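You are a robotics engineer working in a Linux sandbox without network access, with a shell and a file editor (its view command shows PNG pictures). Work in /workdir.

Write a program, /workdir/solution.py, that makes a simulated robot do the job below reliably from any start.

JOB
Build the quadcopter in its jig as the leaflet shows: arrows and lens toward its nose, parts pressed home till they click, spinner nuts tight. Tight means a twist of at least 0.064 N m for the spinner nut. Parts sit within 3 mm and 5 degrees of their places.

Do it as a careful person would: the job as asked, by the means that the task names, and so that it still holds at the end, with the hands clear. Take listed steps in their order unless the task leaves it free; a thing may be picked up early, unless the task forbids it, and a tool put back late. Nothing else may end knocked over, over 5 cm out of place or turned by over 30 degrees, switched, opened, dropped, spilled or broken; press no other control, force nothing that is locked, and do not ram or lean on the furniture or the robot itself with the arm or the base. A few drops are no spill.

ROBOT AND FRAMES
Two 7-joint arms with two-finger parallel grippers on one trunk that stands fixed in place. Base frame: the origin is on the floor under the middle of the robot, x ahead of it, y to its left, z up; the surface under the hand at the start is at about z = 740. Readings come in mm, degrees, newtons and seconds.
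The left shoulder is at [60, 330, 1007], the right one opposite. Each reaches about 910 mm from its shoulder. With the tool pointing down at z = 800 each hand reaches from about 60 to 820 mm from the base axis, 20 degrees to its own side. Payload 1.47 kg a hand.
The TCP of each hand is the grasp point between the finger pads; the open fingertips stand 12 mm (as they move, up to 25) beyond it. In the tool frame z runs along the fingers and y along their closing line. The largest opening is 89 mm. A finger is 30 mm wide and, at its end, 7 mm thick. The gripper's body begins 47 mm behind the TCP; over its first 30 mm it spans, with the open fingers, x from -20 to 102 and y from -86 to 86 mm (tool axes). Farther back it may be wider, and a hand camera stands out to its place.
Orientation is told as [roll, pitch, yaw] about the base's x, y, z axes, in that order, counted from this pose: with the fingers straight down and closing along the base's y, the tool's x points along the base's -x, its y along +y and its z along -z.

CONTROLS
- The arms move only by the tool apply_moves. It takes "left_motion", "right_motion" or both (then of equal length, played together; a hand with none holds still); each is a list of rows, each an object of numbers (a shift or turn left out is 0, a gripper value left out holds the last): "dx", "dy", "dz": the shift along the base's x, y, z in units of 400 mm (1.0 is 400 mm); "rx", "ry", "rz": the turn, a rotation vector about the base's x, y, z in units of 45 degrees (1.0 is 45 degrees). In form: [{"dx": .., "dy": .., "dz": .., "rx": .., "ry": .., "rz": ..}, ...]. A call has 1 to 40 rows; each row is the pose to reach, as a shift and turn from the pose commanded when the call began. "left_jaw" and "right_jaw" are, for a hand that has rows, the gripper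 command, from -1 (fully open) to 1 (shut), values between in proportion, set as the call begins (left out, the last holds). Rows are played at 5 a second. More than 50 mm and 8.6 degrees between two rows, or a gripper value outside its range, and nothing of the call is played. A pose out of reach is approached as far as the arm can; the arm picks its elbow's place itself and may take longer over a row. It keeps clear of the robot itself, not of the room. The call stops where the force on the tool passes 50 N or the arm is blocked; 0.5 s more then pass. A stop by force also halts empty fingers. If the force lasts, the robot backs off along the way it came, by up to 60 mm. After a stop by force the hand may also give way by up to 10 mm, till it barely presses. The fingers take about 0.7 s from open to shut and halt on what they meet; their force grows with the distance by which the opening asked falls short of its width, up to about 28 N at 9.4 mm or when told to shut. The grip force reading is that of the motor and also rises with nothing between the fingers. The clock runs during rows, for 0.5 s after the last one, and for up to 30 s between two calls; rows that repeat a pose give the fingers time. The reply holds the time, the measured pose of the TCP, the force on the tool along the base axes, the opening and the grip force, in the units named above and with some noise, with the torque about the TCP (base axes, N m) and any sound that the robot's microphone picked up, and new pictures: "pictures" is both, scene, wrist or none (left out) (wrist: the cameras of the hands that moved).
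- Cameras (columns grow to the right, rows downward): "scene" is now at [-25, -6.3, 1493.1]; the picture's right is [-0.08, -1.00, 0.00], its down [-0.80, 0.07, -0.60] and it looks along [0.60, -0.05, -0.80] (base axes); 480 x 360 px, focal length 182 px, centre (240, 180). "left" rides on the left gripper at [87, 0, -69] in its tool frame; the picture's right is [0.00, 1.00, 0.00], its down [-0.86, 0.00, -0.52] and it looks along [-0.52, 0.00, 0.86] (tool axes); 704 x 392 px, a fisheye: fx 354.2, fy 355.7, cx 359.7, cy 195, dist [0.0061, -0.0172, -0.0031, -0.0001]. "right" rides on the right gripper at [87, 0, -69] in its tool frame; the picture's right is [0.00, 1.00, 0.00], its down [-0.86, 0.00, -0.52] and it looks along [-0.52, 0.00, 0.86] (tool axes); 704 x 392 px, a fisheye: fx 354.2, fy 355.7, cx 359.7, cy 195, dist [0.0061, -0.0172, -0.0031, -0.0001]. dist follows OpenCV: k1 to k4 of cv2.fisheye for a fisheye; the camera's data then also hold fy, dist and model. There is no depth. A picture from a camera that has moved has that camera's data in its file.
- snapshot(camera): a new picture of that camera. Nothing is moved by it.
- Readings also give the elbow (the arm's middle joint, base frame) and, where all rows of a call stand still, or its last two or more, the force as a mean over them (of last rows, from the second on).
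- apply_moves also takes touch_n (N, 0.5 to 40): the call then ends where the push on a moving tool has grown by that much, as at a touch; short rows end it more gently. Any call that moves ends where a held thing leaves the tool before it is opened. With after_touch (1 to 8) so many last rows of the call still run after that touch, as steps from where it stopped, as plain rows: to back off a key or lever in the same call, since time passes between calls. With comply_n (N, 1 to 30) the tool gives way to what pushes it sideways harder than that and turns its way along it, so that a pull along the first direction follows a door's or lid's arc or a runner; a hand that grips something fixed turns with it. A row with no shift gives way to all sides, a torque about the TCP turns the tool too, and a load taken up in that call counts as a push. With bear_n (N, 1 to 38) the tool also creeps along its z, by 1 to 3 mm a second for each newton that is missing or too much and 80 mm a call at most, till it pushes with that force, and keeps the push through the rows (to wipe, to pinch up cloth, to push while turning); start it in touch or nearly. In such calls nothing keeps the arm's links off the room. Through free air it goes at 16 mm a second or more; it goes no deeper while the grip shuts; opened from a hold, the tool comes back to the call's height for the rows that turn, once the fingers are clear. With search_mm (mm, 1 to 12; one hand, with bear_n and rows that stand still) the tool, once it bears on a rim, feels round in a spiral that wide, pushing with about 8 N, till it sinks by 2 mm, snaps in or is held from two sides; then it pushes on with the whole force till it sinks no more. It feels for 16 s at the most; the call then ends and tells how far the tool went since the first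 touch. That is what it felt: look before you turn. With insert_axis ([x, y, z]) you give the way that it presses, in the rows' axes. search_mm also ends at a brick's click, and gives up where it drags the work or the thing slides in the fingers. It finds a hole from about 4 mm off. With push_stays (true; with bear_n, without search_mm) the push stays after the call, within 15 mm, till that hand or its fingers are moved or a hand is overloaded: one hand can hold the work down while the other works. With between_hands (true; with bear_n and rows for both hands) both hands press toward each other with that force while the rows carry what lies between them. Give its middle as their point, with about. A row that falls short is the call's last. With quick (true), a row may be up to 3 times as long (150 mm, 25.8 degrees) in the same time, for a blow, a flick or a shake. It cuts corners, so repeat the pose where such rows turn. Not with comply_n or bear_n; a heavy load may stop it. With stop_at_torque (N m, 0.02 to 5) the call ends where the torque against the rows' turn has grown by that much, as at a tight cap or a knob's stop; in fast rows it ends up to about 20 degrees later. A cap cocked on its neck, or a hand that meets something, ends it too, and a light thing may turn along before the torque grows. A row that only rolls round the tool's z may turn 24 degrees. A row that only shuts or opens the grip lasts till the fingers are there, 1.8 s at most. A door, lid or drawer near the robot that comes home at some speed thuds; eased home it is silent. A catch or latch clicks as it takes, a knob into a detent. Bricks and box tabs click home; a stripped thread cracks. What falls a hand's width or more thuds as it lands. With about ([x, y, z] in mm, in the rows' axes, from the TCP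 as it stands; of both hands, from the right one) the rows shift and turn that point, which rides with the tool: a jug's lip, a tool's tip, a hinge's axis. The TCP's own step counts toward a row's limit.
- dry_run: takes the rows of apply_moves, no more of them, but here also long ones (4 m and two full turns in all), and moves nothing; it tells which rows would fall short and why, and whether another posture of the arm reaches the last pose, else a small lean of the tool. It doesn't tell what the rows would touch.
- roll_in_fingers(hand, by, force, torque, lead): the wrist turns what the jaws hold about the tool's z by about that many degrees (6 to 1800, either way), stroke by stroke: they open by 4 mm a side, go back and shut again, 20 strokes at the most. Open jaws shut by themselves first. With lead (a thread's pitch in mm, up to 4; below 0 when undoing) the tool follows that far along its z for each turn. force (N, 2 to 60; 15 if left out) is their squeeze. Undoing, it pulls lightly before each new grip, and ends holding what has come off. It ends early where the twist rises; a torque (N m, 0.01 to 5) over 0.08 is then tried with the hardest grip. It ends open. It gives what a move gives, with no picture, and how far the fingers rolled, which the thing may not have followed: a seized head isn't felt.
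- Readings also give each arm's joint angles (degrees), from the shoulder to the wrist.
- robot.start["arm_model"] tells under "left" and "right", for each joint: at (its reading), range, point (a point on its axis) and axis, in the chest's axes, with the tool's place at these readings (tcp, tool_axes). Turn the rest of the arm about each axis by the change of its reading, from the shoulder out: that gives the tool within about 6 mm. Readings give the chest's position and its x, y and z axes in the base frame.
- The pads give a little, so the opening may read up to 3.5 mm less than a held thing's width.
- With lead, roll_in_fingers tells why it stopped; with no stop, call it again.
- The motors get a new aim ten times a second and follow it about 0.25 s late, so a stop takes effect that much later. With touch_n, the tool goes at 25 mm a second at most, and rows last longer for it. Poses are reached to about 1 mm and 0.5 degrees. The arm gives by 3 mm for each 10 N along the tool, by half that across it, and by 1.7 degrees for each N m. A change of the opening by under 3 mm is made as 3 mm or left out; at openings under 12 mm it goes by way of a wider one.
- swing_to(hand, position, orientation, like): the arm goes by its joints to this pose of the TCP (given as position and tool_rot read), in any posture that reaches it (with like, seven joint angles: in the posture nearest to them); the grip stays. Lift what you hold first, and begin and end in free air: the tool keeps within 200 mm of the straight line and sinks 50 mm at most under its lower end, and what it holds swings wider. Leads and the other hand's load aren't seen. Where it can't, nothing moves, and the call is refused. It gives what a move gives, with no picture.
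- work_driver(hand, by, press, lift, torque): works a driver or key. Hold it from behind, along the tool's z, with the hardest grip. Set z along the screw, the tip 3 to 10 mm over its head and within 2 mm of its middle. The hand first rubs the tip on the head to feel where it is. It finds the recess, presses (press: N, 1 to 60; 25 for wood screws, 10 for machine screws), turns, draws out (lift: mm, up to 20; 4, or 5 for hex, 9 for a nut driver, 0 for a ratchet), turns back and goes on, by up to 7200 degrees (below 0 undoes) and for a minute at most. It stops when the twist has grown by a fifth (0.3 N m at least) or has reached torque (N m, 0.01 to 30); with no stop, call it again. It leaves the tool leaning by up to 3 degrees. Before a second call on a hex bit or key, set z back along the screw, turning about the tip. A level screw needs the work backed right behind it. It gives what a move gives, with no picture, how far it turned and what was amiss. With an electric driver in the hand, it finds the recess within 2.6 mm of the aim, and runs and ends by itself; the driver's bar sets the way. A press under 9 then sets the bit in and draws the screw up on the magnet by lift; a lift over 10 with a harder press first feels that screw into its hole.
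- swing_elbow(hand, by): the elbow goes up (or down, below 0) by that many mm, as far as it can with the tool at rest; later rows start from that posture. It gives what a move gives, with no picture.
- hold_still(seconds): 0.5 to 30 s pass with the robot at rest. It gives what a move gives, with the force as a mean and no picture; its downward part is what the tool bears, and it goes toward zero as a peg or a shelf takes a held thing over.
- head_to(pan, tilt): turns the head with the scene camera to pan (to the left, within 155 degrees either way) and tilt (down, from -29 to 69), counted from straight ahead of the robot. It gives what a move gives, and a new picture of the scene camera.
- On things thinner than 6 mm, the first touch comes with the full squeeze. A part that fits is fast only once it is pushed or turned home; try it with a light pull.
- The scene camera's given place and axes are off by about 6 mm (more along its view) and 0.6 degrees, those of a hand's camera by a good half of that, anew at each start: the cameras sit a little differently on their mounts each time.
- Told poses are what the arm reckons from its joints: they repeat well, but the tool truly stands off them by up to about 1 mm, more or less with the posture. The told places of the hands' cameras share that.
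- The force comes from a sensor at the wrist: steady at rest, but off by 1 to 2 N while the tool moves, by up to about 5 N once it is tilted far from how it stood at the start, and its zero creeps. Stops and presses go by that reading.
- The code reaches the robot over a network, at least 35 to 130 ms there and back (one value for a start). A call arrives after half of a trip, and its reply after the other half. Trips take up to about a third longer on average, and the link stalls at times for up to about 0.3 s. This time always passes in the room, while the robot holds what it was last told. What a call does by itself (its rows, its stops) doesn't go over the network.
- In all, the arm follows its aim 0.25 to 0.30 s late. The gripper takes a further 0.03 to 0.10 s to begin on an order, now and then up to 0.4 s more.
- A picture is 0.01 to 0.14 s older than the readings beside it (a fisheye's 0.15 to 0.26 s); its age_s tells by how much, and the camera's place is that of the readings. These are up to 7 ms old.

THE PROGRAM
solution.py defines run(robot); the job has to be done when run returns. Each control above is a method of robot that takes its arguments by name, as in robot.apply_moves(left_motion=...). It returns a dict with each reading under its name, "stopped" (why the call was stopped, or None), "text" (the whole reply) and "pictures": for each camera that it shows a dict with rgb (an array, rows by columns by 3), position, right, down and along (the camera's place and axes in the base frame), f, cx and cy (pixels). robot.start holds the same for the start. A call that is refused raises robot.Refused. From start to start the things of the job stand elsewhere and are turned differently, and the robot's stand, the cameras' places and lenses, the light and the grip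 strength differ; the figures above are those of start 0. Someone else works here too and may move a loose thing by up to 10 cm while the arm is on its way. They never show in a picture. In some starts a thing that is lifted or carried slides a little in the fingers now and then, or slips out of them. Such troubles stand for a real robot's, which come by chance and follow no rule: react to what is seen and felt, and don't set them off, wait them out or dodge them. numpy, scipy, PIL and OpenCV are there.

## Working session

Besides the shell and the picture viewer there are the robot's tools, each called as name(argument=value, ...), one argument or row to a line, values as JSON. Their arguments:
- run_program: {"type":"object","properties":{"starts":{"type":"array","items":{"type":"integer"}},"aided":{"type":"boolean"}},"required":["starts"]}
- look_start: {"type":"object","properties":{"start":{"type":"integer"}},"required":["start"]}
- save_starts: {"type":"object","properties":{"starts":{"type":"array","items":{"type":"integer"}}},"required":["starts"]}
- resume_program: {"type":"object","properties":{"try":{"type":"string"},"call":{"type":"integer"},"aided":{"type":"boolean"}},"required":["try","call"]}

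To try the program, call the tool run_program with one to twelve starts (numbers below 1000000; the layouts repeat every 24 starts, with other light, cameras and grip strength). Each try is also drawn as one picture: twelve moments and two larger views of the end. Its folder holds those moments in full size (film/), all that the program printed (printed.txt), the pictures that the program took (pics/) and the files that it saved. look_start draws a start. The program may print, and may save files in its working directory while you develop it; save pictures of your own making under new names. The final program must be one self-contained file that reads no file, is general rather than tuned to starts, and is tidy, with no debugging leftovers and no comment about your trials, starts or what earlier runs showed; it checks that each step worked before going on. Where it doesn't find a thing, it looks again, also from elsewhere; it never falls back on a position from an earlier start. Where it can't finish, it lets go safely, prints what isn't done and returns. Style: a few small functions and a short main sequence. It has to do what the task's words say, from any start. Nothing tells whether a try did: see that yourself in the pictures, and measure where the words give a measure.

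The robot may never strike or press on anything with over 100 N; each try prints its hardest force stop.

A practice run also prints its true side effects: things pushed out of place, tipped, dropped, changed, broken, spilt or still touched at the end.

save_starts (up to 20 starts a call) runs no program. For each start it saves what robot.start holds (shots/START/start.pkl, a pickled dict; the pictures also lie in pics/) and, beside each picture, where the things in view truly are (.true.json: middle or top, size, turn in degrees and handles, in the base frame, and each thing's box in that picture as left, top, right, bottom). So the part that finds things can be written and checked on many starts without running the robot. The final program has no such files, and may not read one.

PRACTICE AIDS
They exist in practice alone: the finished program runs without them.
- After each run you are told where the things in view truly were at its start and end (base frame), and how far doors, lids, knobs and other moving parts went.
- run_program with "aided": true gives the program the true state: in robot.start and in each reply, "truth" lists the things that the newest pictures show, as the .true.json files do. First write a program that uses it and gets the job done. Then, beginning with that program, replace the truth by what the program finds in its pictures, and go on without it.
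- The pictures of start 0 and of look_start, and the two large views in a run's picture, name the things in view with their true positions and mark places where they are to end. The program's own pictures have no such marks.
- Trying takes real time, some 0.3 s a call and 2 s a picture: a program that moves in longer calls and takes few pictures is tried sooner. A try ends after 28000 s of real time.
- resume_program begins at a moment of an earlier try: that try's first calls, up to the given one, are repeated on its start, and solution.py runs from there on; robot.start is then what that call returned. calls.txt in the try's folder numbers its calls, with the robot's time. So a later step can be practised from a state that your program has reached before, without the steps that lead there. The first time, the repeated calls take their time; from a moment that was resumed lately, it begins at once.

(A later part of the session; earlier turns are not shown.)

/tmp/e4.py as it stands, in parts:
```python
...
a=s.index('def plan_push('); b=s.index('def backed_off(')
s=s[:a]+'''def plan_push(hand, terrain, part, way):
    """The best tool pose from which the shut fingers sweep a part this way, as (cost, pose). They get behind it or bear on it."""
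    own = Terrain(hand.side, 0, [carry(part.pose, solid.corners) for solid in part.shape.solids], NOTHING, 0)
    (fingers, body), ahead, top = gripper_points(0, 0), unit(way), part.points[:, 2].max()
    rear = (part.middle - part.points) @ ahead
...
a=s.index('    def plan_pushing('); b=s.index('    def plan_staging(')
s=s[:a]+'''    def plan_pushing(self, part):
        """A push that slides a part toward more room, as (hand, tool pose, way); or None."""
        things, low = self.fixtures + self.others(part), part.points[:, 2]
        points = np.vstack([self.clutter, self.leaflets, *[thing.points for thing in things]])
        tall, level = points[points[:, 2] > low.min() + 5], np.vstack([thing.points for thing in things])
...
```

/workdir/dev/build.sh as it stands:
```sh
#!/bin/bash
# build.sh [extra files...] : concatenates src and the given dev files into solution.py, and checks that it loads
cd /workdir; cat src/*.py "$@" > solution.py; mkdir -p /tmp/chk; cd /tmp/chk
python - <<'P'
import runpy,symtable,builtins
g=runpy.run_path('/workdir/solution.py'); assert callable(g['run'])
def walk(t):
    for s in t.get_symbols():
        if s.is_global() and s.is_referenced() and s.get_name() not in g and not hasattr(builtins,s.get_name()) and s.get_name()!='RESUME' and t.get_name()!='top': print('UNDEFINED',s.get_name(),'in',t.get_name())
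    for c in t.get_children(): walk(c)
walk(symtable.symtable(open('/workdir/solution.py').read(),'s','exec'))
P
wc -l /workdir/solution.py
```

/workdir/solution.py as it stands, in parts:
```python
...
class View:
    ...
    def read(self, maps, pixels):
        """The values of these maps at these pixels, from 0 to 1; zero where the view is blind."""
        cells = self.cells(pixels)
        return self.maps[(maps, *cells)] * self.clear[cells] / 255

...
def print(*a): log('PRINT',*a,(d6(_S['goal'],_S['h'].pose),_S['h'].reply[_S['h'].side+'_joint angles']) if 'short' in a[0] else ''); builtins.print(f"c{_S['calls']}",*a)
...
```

run_program(
  starts=[149,150],
  aided=true,
)

```text
start 149: the program ran to its end; ended at 356 s after 159 calls; force stops 0; side effects: none; picture: runs/054_start149/film.png
truly, at the start (base frame, mm): green propeller middle [529.0, -304.0, 750.0], turned -89.0 degrees; pink propeller middle [626.0, -288.0, 750.0], turned -90.0 degrees; green propeller middle [573.0, -296.0, 750.0], turned -81.0 degrees; pink propeller middle [702.0, -269.0, 750.0], turned -99.0 degrees; speed controller middle [742.0, -156.0, 744.0], turned 92.0 degrees; brushless motor middle [413.0, -108.0, 752.0], turned 70.0 degrees; spinner nut middle [668.0, -477.0, 748.0], turned 38.0 degrees; brushless motor middle [691.0, -374.0, 752.0], turned 9.0 degrees; spinner nut middle [500.0, -545.0, 748.0], turned 72.0 degrees; brushless motor middle [686.0, -578.0, 752.0], turned -119.0 degrees; spinner nut middle [785.0, -398.0, 748.0], turned 114.0 degrees; brushless motor middle [620.0, -479.0, 752.0], turned -49.0 degrees; spinner nut middle [716.0, -510.0, 748.0], turned -114.0 degrees; flight controller middle [898.0, 168.0, 744.0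], turned 164.0 degrees; nose camera middle [685.0, 144.0, 750.0], turned 138.0 degrees; radio receiver middle [782.0, 179.0, 749.0], turned 39.0 degrees
truly, at the end (base frame, mm): green propeller middle [529.0, -304.0, 750.0], turned -89.0 degrees; pink propeller middle [626.0, -288.0, 750.0], turned -90.0 degrees; green propeller middle [573.0, -296.0, 750.0], turned -81.0 degrees; pink propeller middle [702.0, -269.0, 750.0], turned -99.0 degrees; speed controller middle [742.0, -156.0, 744.0], turned 92.0 degrees; brushless motor middle [413.0, -108.0, 752.0], turned 70.0 degrees; spinner nut middle [668.0, -477.0, 748.0], turned 38.0 degrees; brushless motor middle [691.0, -374.0, 752.0], turned 9.0 degrees; spinner nut middle [500.0, -545.0, 748.0], turned 72.0 degrees; brushless motor middle [620.0, -479.0, 752.0], turned -49.0 degrees; flight controller middle [898.0, 168.0, 744.0], turned 164.0 degrees; nose camera middle [685.0, 144.0, 750.0], turned 138.0 degrees; top deck middle [626.0, -79.0, 799.0], turned -90.0 degrees; drone battery middle [512.0, 168.0, 751.0], turned -64.0 degrees; navigation puck middle [506.0, -414.0, 748.0], turned 90.0 degrees; video antenna middle [574.0, -434.0, 747.0], turned -66.0 degrees
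c126 Trying the deck again: it has shifted.
c161 Not fitted: 1 x speed controller, 1 x flight controller, 1 x receiver, 1 x camera, 1 x puck, 1 x antenna, 1 x battery.

start 150: the program ran to its end; ended at 2190 s after 932 calls; force stops 0; side effects: none; picture: runs/054_start150/film.png
truly, at the start (base frame, mm): green propeller middle [510.0, -135.0, 760.0], turned -94.0 degrees; pink propeller middle [621.0, -131.0, 750.0], turned -86.0 degrees; green propeller middle [570.0, -149.0, 750.0], turned -133.0 degrees; pink propeller middle [679.0, -142.0, 750.0], turned -70.0 degrees; speed controller middle [367.0, 153.0, 744.0], turned -98.0 degrees; brushless motor middle [805.0, -219.0, 752.0], turned -52.0 degrees; spinner nut middle [443.0, -4.0, 748.0], turned 153.0 degrees; brushless motor middle [652.0, -358.0, 752.0], turned -91.0 degrees; spinner nut middle [504.0, -253.0, 748.0], turned 113.0 degrees; brushless motor middle [740.0, 10.0, 752.0], turned -2.0 degrees; spinner nut middle [677.0, -59.0, 748.0], turned 121.0 degrees; brushless motor middle [824.0, -326.0, 752.0], turned 163.0 degrees; spinner nut middle [394.0, -220.0, 748.0], turned -133.0 degrees; flight controller middle [671.0, 323.0, 744.0], turned -157.0 degrees; nose camera middle [757.0, 158.0, 750.0], turned -151.0 degrees; radio receiver middle [705.0, 223.0, 749.0], turned -13.0 degrees
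truly, at the end (base frame, mm): green propeller middle [510.0, -135.0, 760.0], turned -94.0 degrees; pink propeller middle [621.0, -131.0, 750.0], turned -86.0 degrees; green propeller middle [570.0, -149.0, 750.0], turned -133.0 degrees; speed controller middle [367.0, 153.0, 744.0], turned -98.0 degrees; spinner nut middle [443.0, -4.0, 748.0], turned 153.0 degrees; brushless motor middle [652.0, -358.0, 752.0], turned -91.0 degrees; spinner nut middle [504.0, -253.0, 748.0], turned 113.0 degrees; spinner nut middle [394.0, -220.0, 748.0], turned -133.0 degrees; top deck middle [349.0, -61.0, 745.0], turned -90.0 degrees; drone battery middle [428.0, 62.0, 751.0], turned 105.0 degrees; navigation puck middle [604.0, -251.0, 748.0], turned -133.0 degrees; video antenna middle [648.0, -263.0, 747.0], turned -18.0 degrees; quadcopter frame middle [615.0, 70.0, 775.0], turned -90.0 degrees
persist
    raise DeadEnd(f"the {part.kind.name} could not be fitted")
<run_path>.DeadEnd: the deck could not be fitted
```

```bash
cd /workdir; dev/lg 054_start149 90 170 170 | grep -v "feel False\|frame \[" | head -30; echo;  dev/lg 054_start150 90 230 170 | grep -v "feel False\|frame \[" | head -40; grep -c FLIPPED runs/054_start1*/log.txt
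```

```text
c98] examine True deck@[433.4 3.4 745.6] tilt180 0.76 truth[433 3 745] yaw-112.0 tilt180
c98] FLIPPED
c98] INSTALL deck@[433.4 3.4 745.6] tilt180 seat [-12 0 53.5] call 96
c98] move set_down deck@[433.4 3.4 745.6] tilt180 right lean 60>58 w50 cost5.8 end [391.7 38.6 799.7] tilt62 tip [0.8 0 -2.8]
c105] sight [-0.2 0.1 0 0 0 0.1] 0.71 deck@[433.2 3.5 745.6] tilt180 
c111] close True 50.0 [415.1 10.6 764.9] F[0.4 0.3 0.3] w50.0
c119] withdraw; from aim [16.3 4.6 28.4]
c121] set True deck@[399.5 31.2 745.4] tilt0 0.56 rival 0.59 truth[410 22 745] yaw-130.0 tilt0
c121] INSTALL deck@[399.5 31.2 745.4] tilt0 seat [-12 0 53.5] call 119
c121] move fit deck@[399.5 31.2 745.4] tilt0 right lean 0>0 w50 cost1.5 end [627.4 -79.3 793.5] tilt0 tip [0 0 0.5]
c126] sight [11.5 -9.8 0 0 0 0 ] 0.87 deck@[411 21.4 745.4] tilt0 truth[410 22 745] yaw-130.0 tilt0
c126] PRINT Trying the deck again: it has shifted 
c126] INSTALL deck@[411 21.4 745.4] tilt0 seat [-12 0 53.5] call 124
c126] move fit deck@[411 21.4 745.4] tilt0 left lean 0>0 w50 cost1.7 end [627.4 -79.3 793.5] tilt0 tip [8 0 0.5]
c132] sight [-0.3 0 0 0 0 0 ] 0.94 deck@[410.6 21.4 745.4] tilt0 truth[410 22 745] yaw-130.0 tilt0
c136] close True 50.0 [404.4 26.4 764.2] F[0.4 0.1 -0.1] w50.0
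c143] in hand [-0.3 1.1 -0.1 0 0.1 -0.2] 0.93 rival 0.62 [627 -80.1 818.7] truth[626 -80 819] yaw-90.0 tilt0
c148] feel True [619.8 -79 818.4] F[-0.5 0.8 0.3] w50.0
c150] heard snap
c153] press ((16, 20, 24), np.float64(-0.3)) {} True (8, np.float64(8.7)) [618.6 -78.5 817 ] F[-0.1 0.3 2.5] w50.0
c153] withdraw; from aim [-1.3 0.3 -12.3]
c161] PRINT Not fitted: 1 x speed controller, 1 x flight controller, 1 x receiver, 1 x camera, 1 x puck, 1 x antenna, 1 x battery 
c161] END real 357 cpu 103 pics 32 MB 395

c92] sight [0 -0.1 0 0 0 0 ] 0.97 deck@[409 319 745.6] tilt0 truth[409 319 745] yaw-90.0 tilt0
c98] close True 50.0 [416.2 318.7 764.9] F[0.3 0 0.2] w50.0
c104] feel True [357 -81.2 766.8] F[-0.4 0.1 3.3] w50.0
c105] withdraw; from aim [-62.3 -399.1 -29.1]
c107] set True deck@[350.2 -81 745.6] tilt0 0.96 rival 0.96 truth[350 -81 745] yaw-90.0 tilt0
c122] examine True deck@[350.3 -81.2 746.1] tilt1 0.69 truth[350 -81 745] yaw-90.0 tilt0
c122] move set_down deck@[350.3 -81.2 746.1] tilt1 left lean 1>0 w50 cost2.7 end [350 -80 740.2] tilt0 tip [0 0 0.5]
c125] sight [0.6 0 0 0 0 0 ] 0.85 deck@[350.9 -81.3 746.1] tilt1 truth[350 -81 745] yaw-90.0 tilt0
c131] close True 50.0 [350.5 -80.5 764.2] F[0.3 -0.4 -0.4] w50.0
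c136] feel True [349.9 -79.8 764.2] F[0.7 -0.5 -0.2] w50.0
c137] withdraw; from aim [-0.9 0.6 -29.9]
c139] set True deck@[350.2 -80.4 745.6] tilt0 0.93 rival 0.93 truth[349 -80 745] yaw-90.0 tilt0
c154] examine True deck@[349.1 -80.8 745.9] tilt1 0.68 truth[349 -80 745] yaw-90.0 tilt0
c154] move set_down deck@[349.1 -80.8 745.9] tilt1 left lean 1>0 w50 cost3.2 end [350 -80 740.2] tilt0 tip [0 0 0.5]
c157] sight [0.5 0.2 0 0 0 0 ] 0.85 deck@[349.6 -80.6 745.9] tilt1 truth[349 -80 745] yaw-90.0 tilt0
c163] close True 50.0 [349.2 -80.2 763.7] F[0 -0.1 -0.5] w50.0
c168] feel True [349.7 -79.7 763.8] F[-0.2 0.1 -0.1] w50.0
c169] withdraw; from aim [0 0.4 -30.1]
c171] set True deck@[350.1 -80.6 745.6] tilt0 0.91 rival 0.91 truth[349 -80 745] yaw-90.0 tilt0
c186] examine True deck@[349.8 -80.5 746 ] tilt1 0.70 truth[349 -80 745] yaw-90.0 tilt0
c186] move set_down deck@[349.8 -80.5 746 ] tilt1 left lean 1>0 w50 cost3.8 end [350 -80 740.2] tilt0 tip [0 0 0.5]
c189] sight [0.5 0.1 0 0 0 0 ] 0.90 deck@[350.3 -80.4 746 ] tilt1 truth[349 -80 745] yaw-90.0 tilt0
c195] close True 50.0 [350.8 -80.2 763.9] F[0 -0.5 -0.5] w50.0
c200] feel True [350.8 -80.2 764.2] F[0.3 -0.4 -0.8] w50.0
c201] withdraw; from aim [0.5 -0.6 -29.8]
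c203] set True deck@[350.2 -80.8 745.6] tilt0 0.90 rival 0.90 truth[350 -81 745] yaw-90.0 tilt0
c218] examine True deck@[349.5 -80.9 745.9] tilt1 0.68 truth[350 -81 745] yaw-90.0 tilt0
c218] move set_down deck@[349.5 -80.9 745.9] tilt1 left lean 1>0 w50 cost4.3 end [350 -80 740.2] tilt0 tip [0 0 0.5]
c221] sight [0.3 0.1 0 0 0 0 ] 0.82 deck@[349.9 -80.8 745.9] tilt1 truth[350 -81 745] yaw-90.0 tilt0
c225] close True 50.0 [350.3 -80.4 763.9] F[0.5 -0.2 -0.7] w50.0
c230] feel True [349.8 -80.6 764 ] F[0.5 -0.1 -0.3] w50.0
runs/054_start149/log.txt:1
runs/054_start150/log.txt:1
```

```bash
cd /workdir; dev/build.sh; awk 'length>120{print FILENAME":"FNR": "$0}' src/*.py | sed 's/^src\///; s/_[a-z]*.py//'; python - <<'E'
import ast,collections,re
src=open('/workdir/solution.py').read(); t=ast.parse(src)
words=collections.Counter(re.findall(r'\w+',src))
for n in ast.walk(t):
    if isinstance(n,(ast.FunctionDef,ast.ClassDef)) and words[n.name]<2: print('unused',n.name)
    if isinstance(n,ast.Name) and isinstance(n.ctx,ast.Store) and words[n.id]<2: print('unused var',n.id)
    if isinstance(n,ast.Attribute) and isinstance(n.ctx,ast.Store) and words[n.attr]<2: print('unused attr',n.attr)
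    if isinstance(n,ast.alias) and words[n.asname or n.name]<2: print('unused import',n.name)
    if isinstance(n,ast.FunctionDef):
        loads={m.id for m in ast.walk(n) if isinstance(m,ast.Name) and isinstance(m.ctx,ast.Load)}
        st={m.id for m in ast.walk(n) if isinstance(m,ast.Name) and isinstance(m.ctx,ast.Store)}|{a.arg for a in n.args.args}
        if st-loads-{'_','self'}: print(n.name,st-loads)
        if n.end_lineno-n.lineno>20: print('long',n.name,n.end_lineno-n.lineno)
E
```

```text
1860 /workdir/solution.py
10:84:     """Where something comes to rest that is let go at this pose: upright, unless it lies on its side or is upright already."""
25:48: STAND = Shape((None, box(70, 13, (0, 3.5))), *[(None, box((x - 4.5, x + 4.5), 43, (0, 10))) for x in (-34, 36)], pitch=2.5)
25:80: # tilts: those in which it rests on the table, the most upright first. rocking: tilts and heights from which it falls upright.
30:84:     pose[:3, :3] = Rotation.from_matrix(np.column_stack([picture[axis] for axis in ("right", "down", "along")])).as_matrix()
30:201:         bear = lambda force, **how: self.play([self.aim] * 8, insert_axis=[0, 0, -1], bear_n=max(1, force + zero), **how)
30:214:         """Turns what lies between the fingers by a quarter turn clockwise, in so many calls; returns the most twist felt."""
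40:166:         terms = (self.mirror_terms if shape is NUT else self.paint_terms)(shape, pose, outline, [rows[shown] for rows in faces])
40:167:         rows = [(at[weights != 0], np.broadcast_to(maps, len(at))[weights != 0], weights[weights != 0]) for at, maps, weights in terms]
40:171:         """What speaks for a painted thing: its edges, each of its colours, and marks that stand out from the ground colour."""
40:190:         for name, which in (("ribs", ~dome & ~flat), ("lit ribs", ~dome * ~flat * lit), ("dome", dome), ("lit dome", dome * lit),
40:279:             change = -np.linalg.solve(slope.T * trust @ slope + np.eye(len(spread)), slope.T * trust @ miss + values / spread)
40:285:     """The pose shifted by the first three values and turned about a point of its own by the last three, in these axes."""
40:299:         pose = scan(views, shape, [nudge(pose, shape.middle, size * way) for way in (*ways, *-ways[1:])], size / 3)[0][1]
50:45:     peaks = (contrast == ndimage.maximum_filter(contrast, int(2 * size / PITCH) + 5)) & (contrast > 0.2 * contrast.max())
50:76:     """Corrects how each camera sits and each arm reads, so that all views agree on the frame; returns the frame's pose."""
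50:124:     points = np.stack(np.meshgrid(point[0] + line, point[1] + line, TABLE + np.arange(-24, 100, PITCH), indexing="ij"), -1)
50:125:     seen = [np.maximum(view.read(COLOURS.index(body.colour), view.pixels(LEVEL, points)), 0.3 * ~view.shows(LEVEL, points))
50:127:     merit = ndimage.gaussian_filter(np.min(seen, 0), 0.4 * body.radius / PITCH, mode="constant") * (points[..., 2] > TABLE + 3)
50:132:     """The pose of a part that has come to rest anyhow about this point, as (likeness, pose). It may lean on the props."""
50:135:     spins = [turn(z=a) @ turn(y=b) @ turn(z=c) for a, b, c in product(range(0, 360, 24), range(15, 180, 30), range(0, 360, 45))
50:141:         poses = [best, *[pose for _, pose in scan(views, shape, [nudge(best, core, way, best) for way in CUBE], 2.4)[:2]]]
50:146:     return ranked([(score - doubt, best), resting_fit(views, kind, point, list(product(kind.tilts, [0])), 6, ground(point))])[0]
50:152:     seen = [view.sample(view.plain, view.pixels(LEVEL, ring))[view.shows(LEVEL, ring)] for view in nearest(views, point)]
60:23:     return np.vstack([lattice(spans, 6.5) for spans in boxes[:4]]), np.vstack([lattice(spans, 18) for spans in boxes[4:]])
60:38:         self.narrow, self.wide = cv2.dilate(heights, disc(5)), cv2.dilate(heights, np.ones((2 * margin + 1,) * 2, np.uint8))
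60:42:         return tuple(np.clip(points[..., k] - CORNER[k] + 0.5, 0, end).astype(np.int32) for k, end in enumerate((1299, 1599)))
60:57:         """How awkward it is to grip or let go something this wide at each tool pose; infinite where it can't be done."""
60:58:         costs = self.strain(poses) + 0.3 * np.maximum(self.strain(poses @ shift(z=-STANDOFF)), self.strain(raised(poses, 28)))
60:59:         (tight, body), (fingers, _) = (gripper_points(width + play, firm * (width + 3)) for play in (LEAST_PLAY, USUAL_PLAY))
60:103:     middles = {tuple(carry(twin, corners.mean(0)).round()) for _, corners in part.kind.pinches for twin in part.kind.twins}
60:119:     return np.where((carry(pose, choice.tips)[..., 2].min(1) > TABLE + 0.45) & (leans < most + 1), (leans / most) ** 2, np.inf)
60:158:     """The best tool pose from which the shut fingers sweep a part this way, as (cost, pose). They get behind it or bear on it."""
60:165:              for aside, tilt, roll in product(range(-90, 91, 30), (0, 15, 30, 45), range(-90, 90, 30)) if tilt or not aside]
60:181:     poses = np.array([shift(*far * unit(UP - back * pose[:3, 2])) @ pose for far in range(0, 220, 12) for back in (0, 1, 9)])
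60:194:         stops = np.vstack([a, *[np.linspace(p, q, int(abs((q - p) / SWING).max()) + 2)[1:] for p, q in pairwise(corners)]])
60:218:     poses = [(facing(hand.side, point, tilt, roll), span) for span, roll, tilt in product(ranges, rolls, (20, 31, 10, 42, 55, -5, 66))]
70:47:         """A close view of a point, as a list that is empty if there is none. Besides other views, it is a slanting one."""
70:125:         return [view.without(self.fixtures[:2 if part.kind.supplied is ON_RACK else 3] + self.others(part)) for view in views]
70:143:             score, pose = resting_fit(self.seen_apart(views, part), part.kind, point, part.rests, reach, self.ground(point))
70:171:             yield views + [view for point in carry(self.frame.pose, lathe((reach, 10), sides=4)) for view in self.gaze(point)]
70:196:         backing = [score + np.mean([scan([one], part.shape, [pose], 2.4)[0][0] for one in views]) for score, pose in fits]
70:212:         """Bare spots in front of the robot, handy for this hand and for the one nearest the seat, and new to the part."""
70:216:         reach = [np.linalg.norm(spots - SHOULDERS[one.side], axis=1) for one in (hand, self.nearest_first(seat[:3, 3])[0])]
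70:230:         return cheapest(plan_move(hand, self.terrain(hand, part), part, choice, ends, leans, firmly=True) for hand in self.hands)
70:237:         level = np.vstack([self.clutter, self.leaflets, level[(level[:, 2] > low.min() + 2) & (level[:, 2] < low.max() - 1)]])
70:241:                 and gap(part.points + way * np.array([0.4, 0.7, 1])[:, None, None], level).min() > min(3, gap(part.points, level).min())]
70:258:         choices = [(hand, self.terrain(hand, part, **surroundings), *self.free_spots(part, hand, seat)) for hand in self.hands]
70:263:                 askew = [min(twist(end @ twin, seat) for twin in kind.twins[::len(kind.twins) // 4 or 1]) for end in ends]
80:84:         return refine([view.without([*fitted, *hiding]) for view in views], FRAME, self.frame.pose, (1, 1, 0.2, 0.05, 0.05, 0.3))
80:136:                 part.fast = self.sits_home(part) and not part.kind.clicks or self.push_home(part) or self.sits_home(part)
80:188:         """Screws a nut down its shaft until the fingers slip on it. Once it bears, its twist is read all along the stroke."""
80:216:         """Frees a part that can't be gripped: moves a neighbour away, grips with less room to spare, or pushes it clear."""
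80:249:         """One step toward having the part fast in its seat; tells whether it is. A place that keeps failing is given up."""
80:260:         """Moves a part if the parts that are fitted before it would keep the hands from it; tells whether it may stay."""
80:274:             part, k = min(pairs, key=lambda pair: distance(pair[0].pose, self.frame.pose @ free[pair[1]][1]) - 100 * pair[0].middle[2])
80:286:         print(f"Not fitted: {', '.join(f'{n} x {name}' for name, n in left.items())}." if left else "The quadcopter is built.")
long plan_move 25
long fit 26
```

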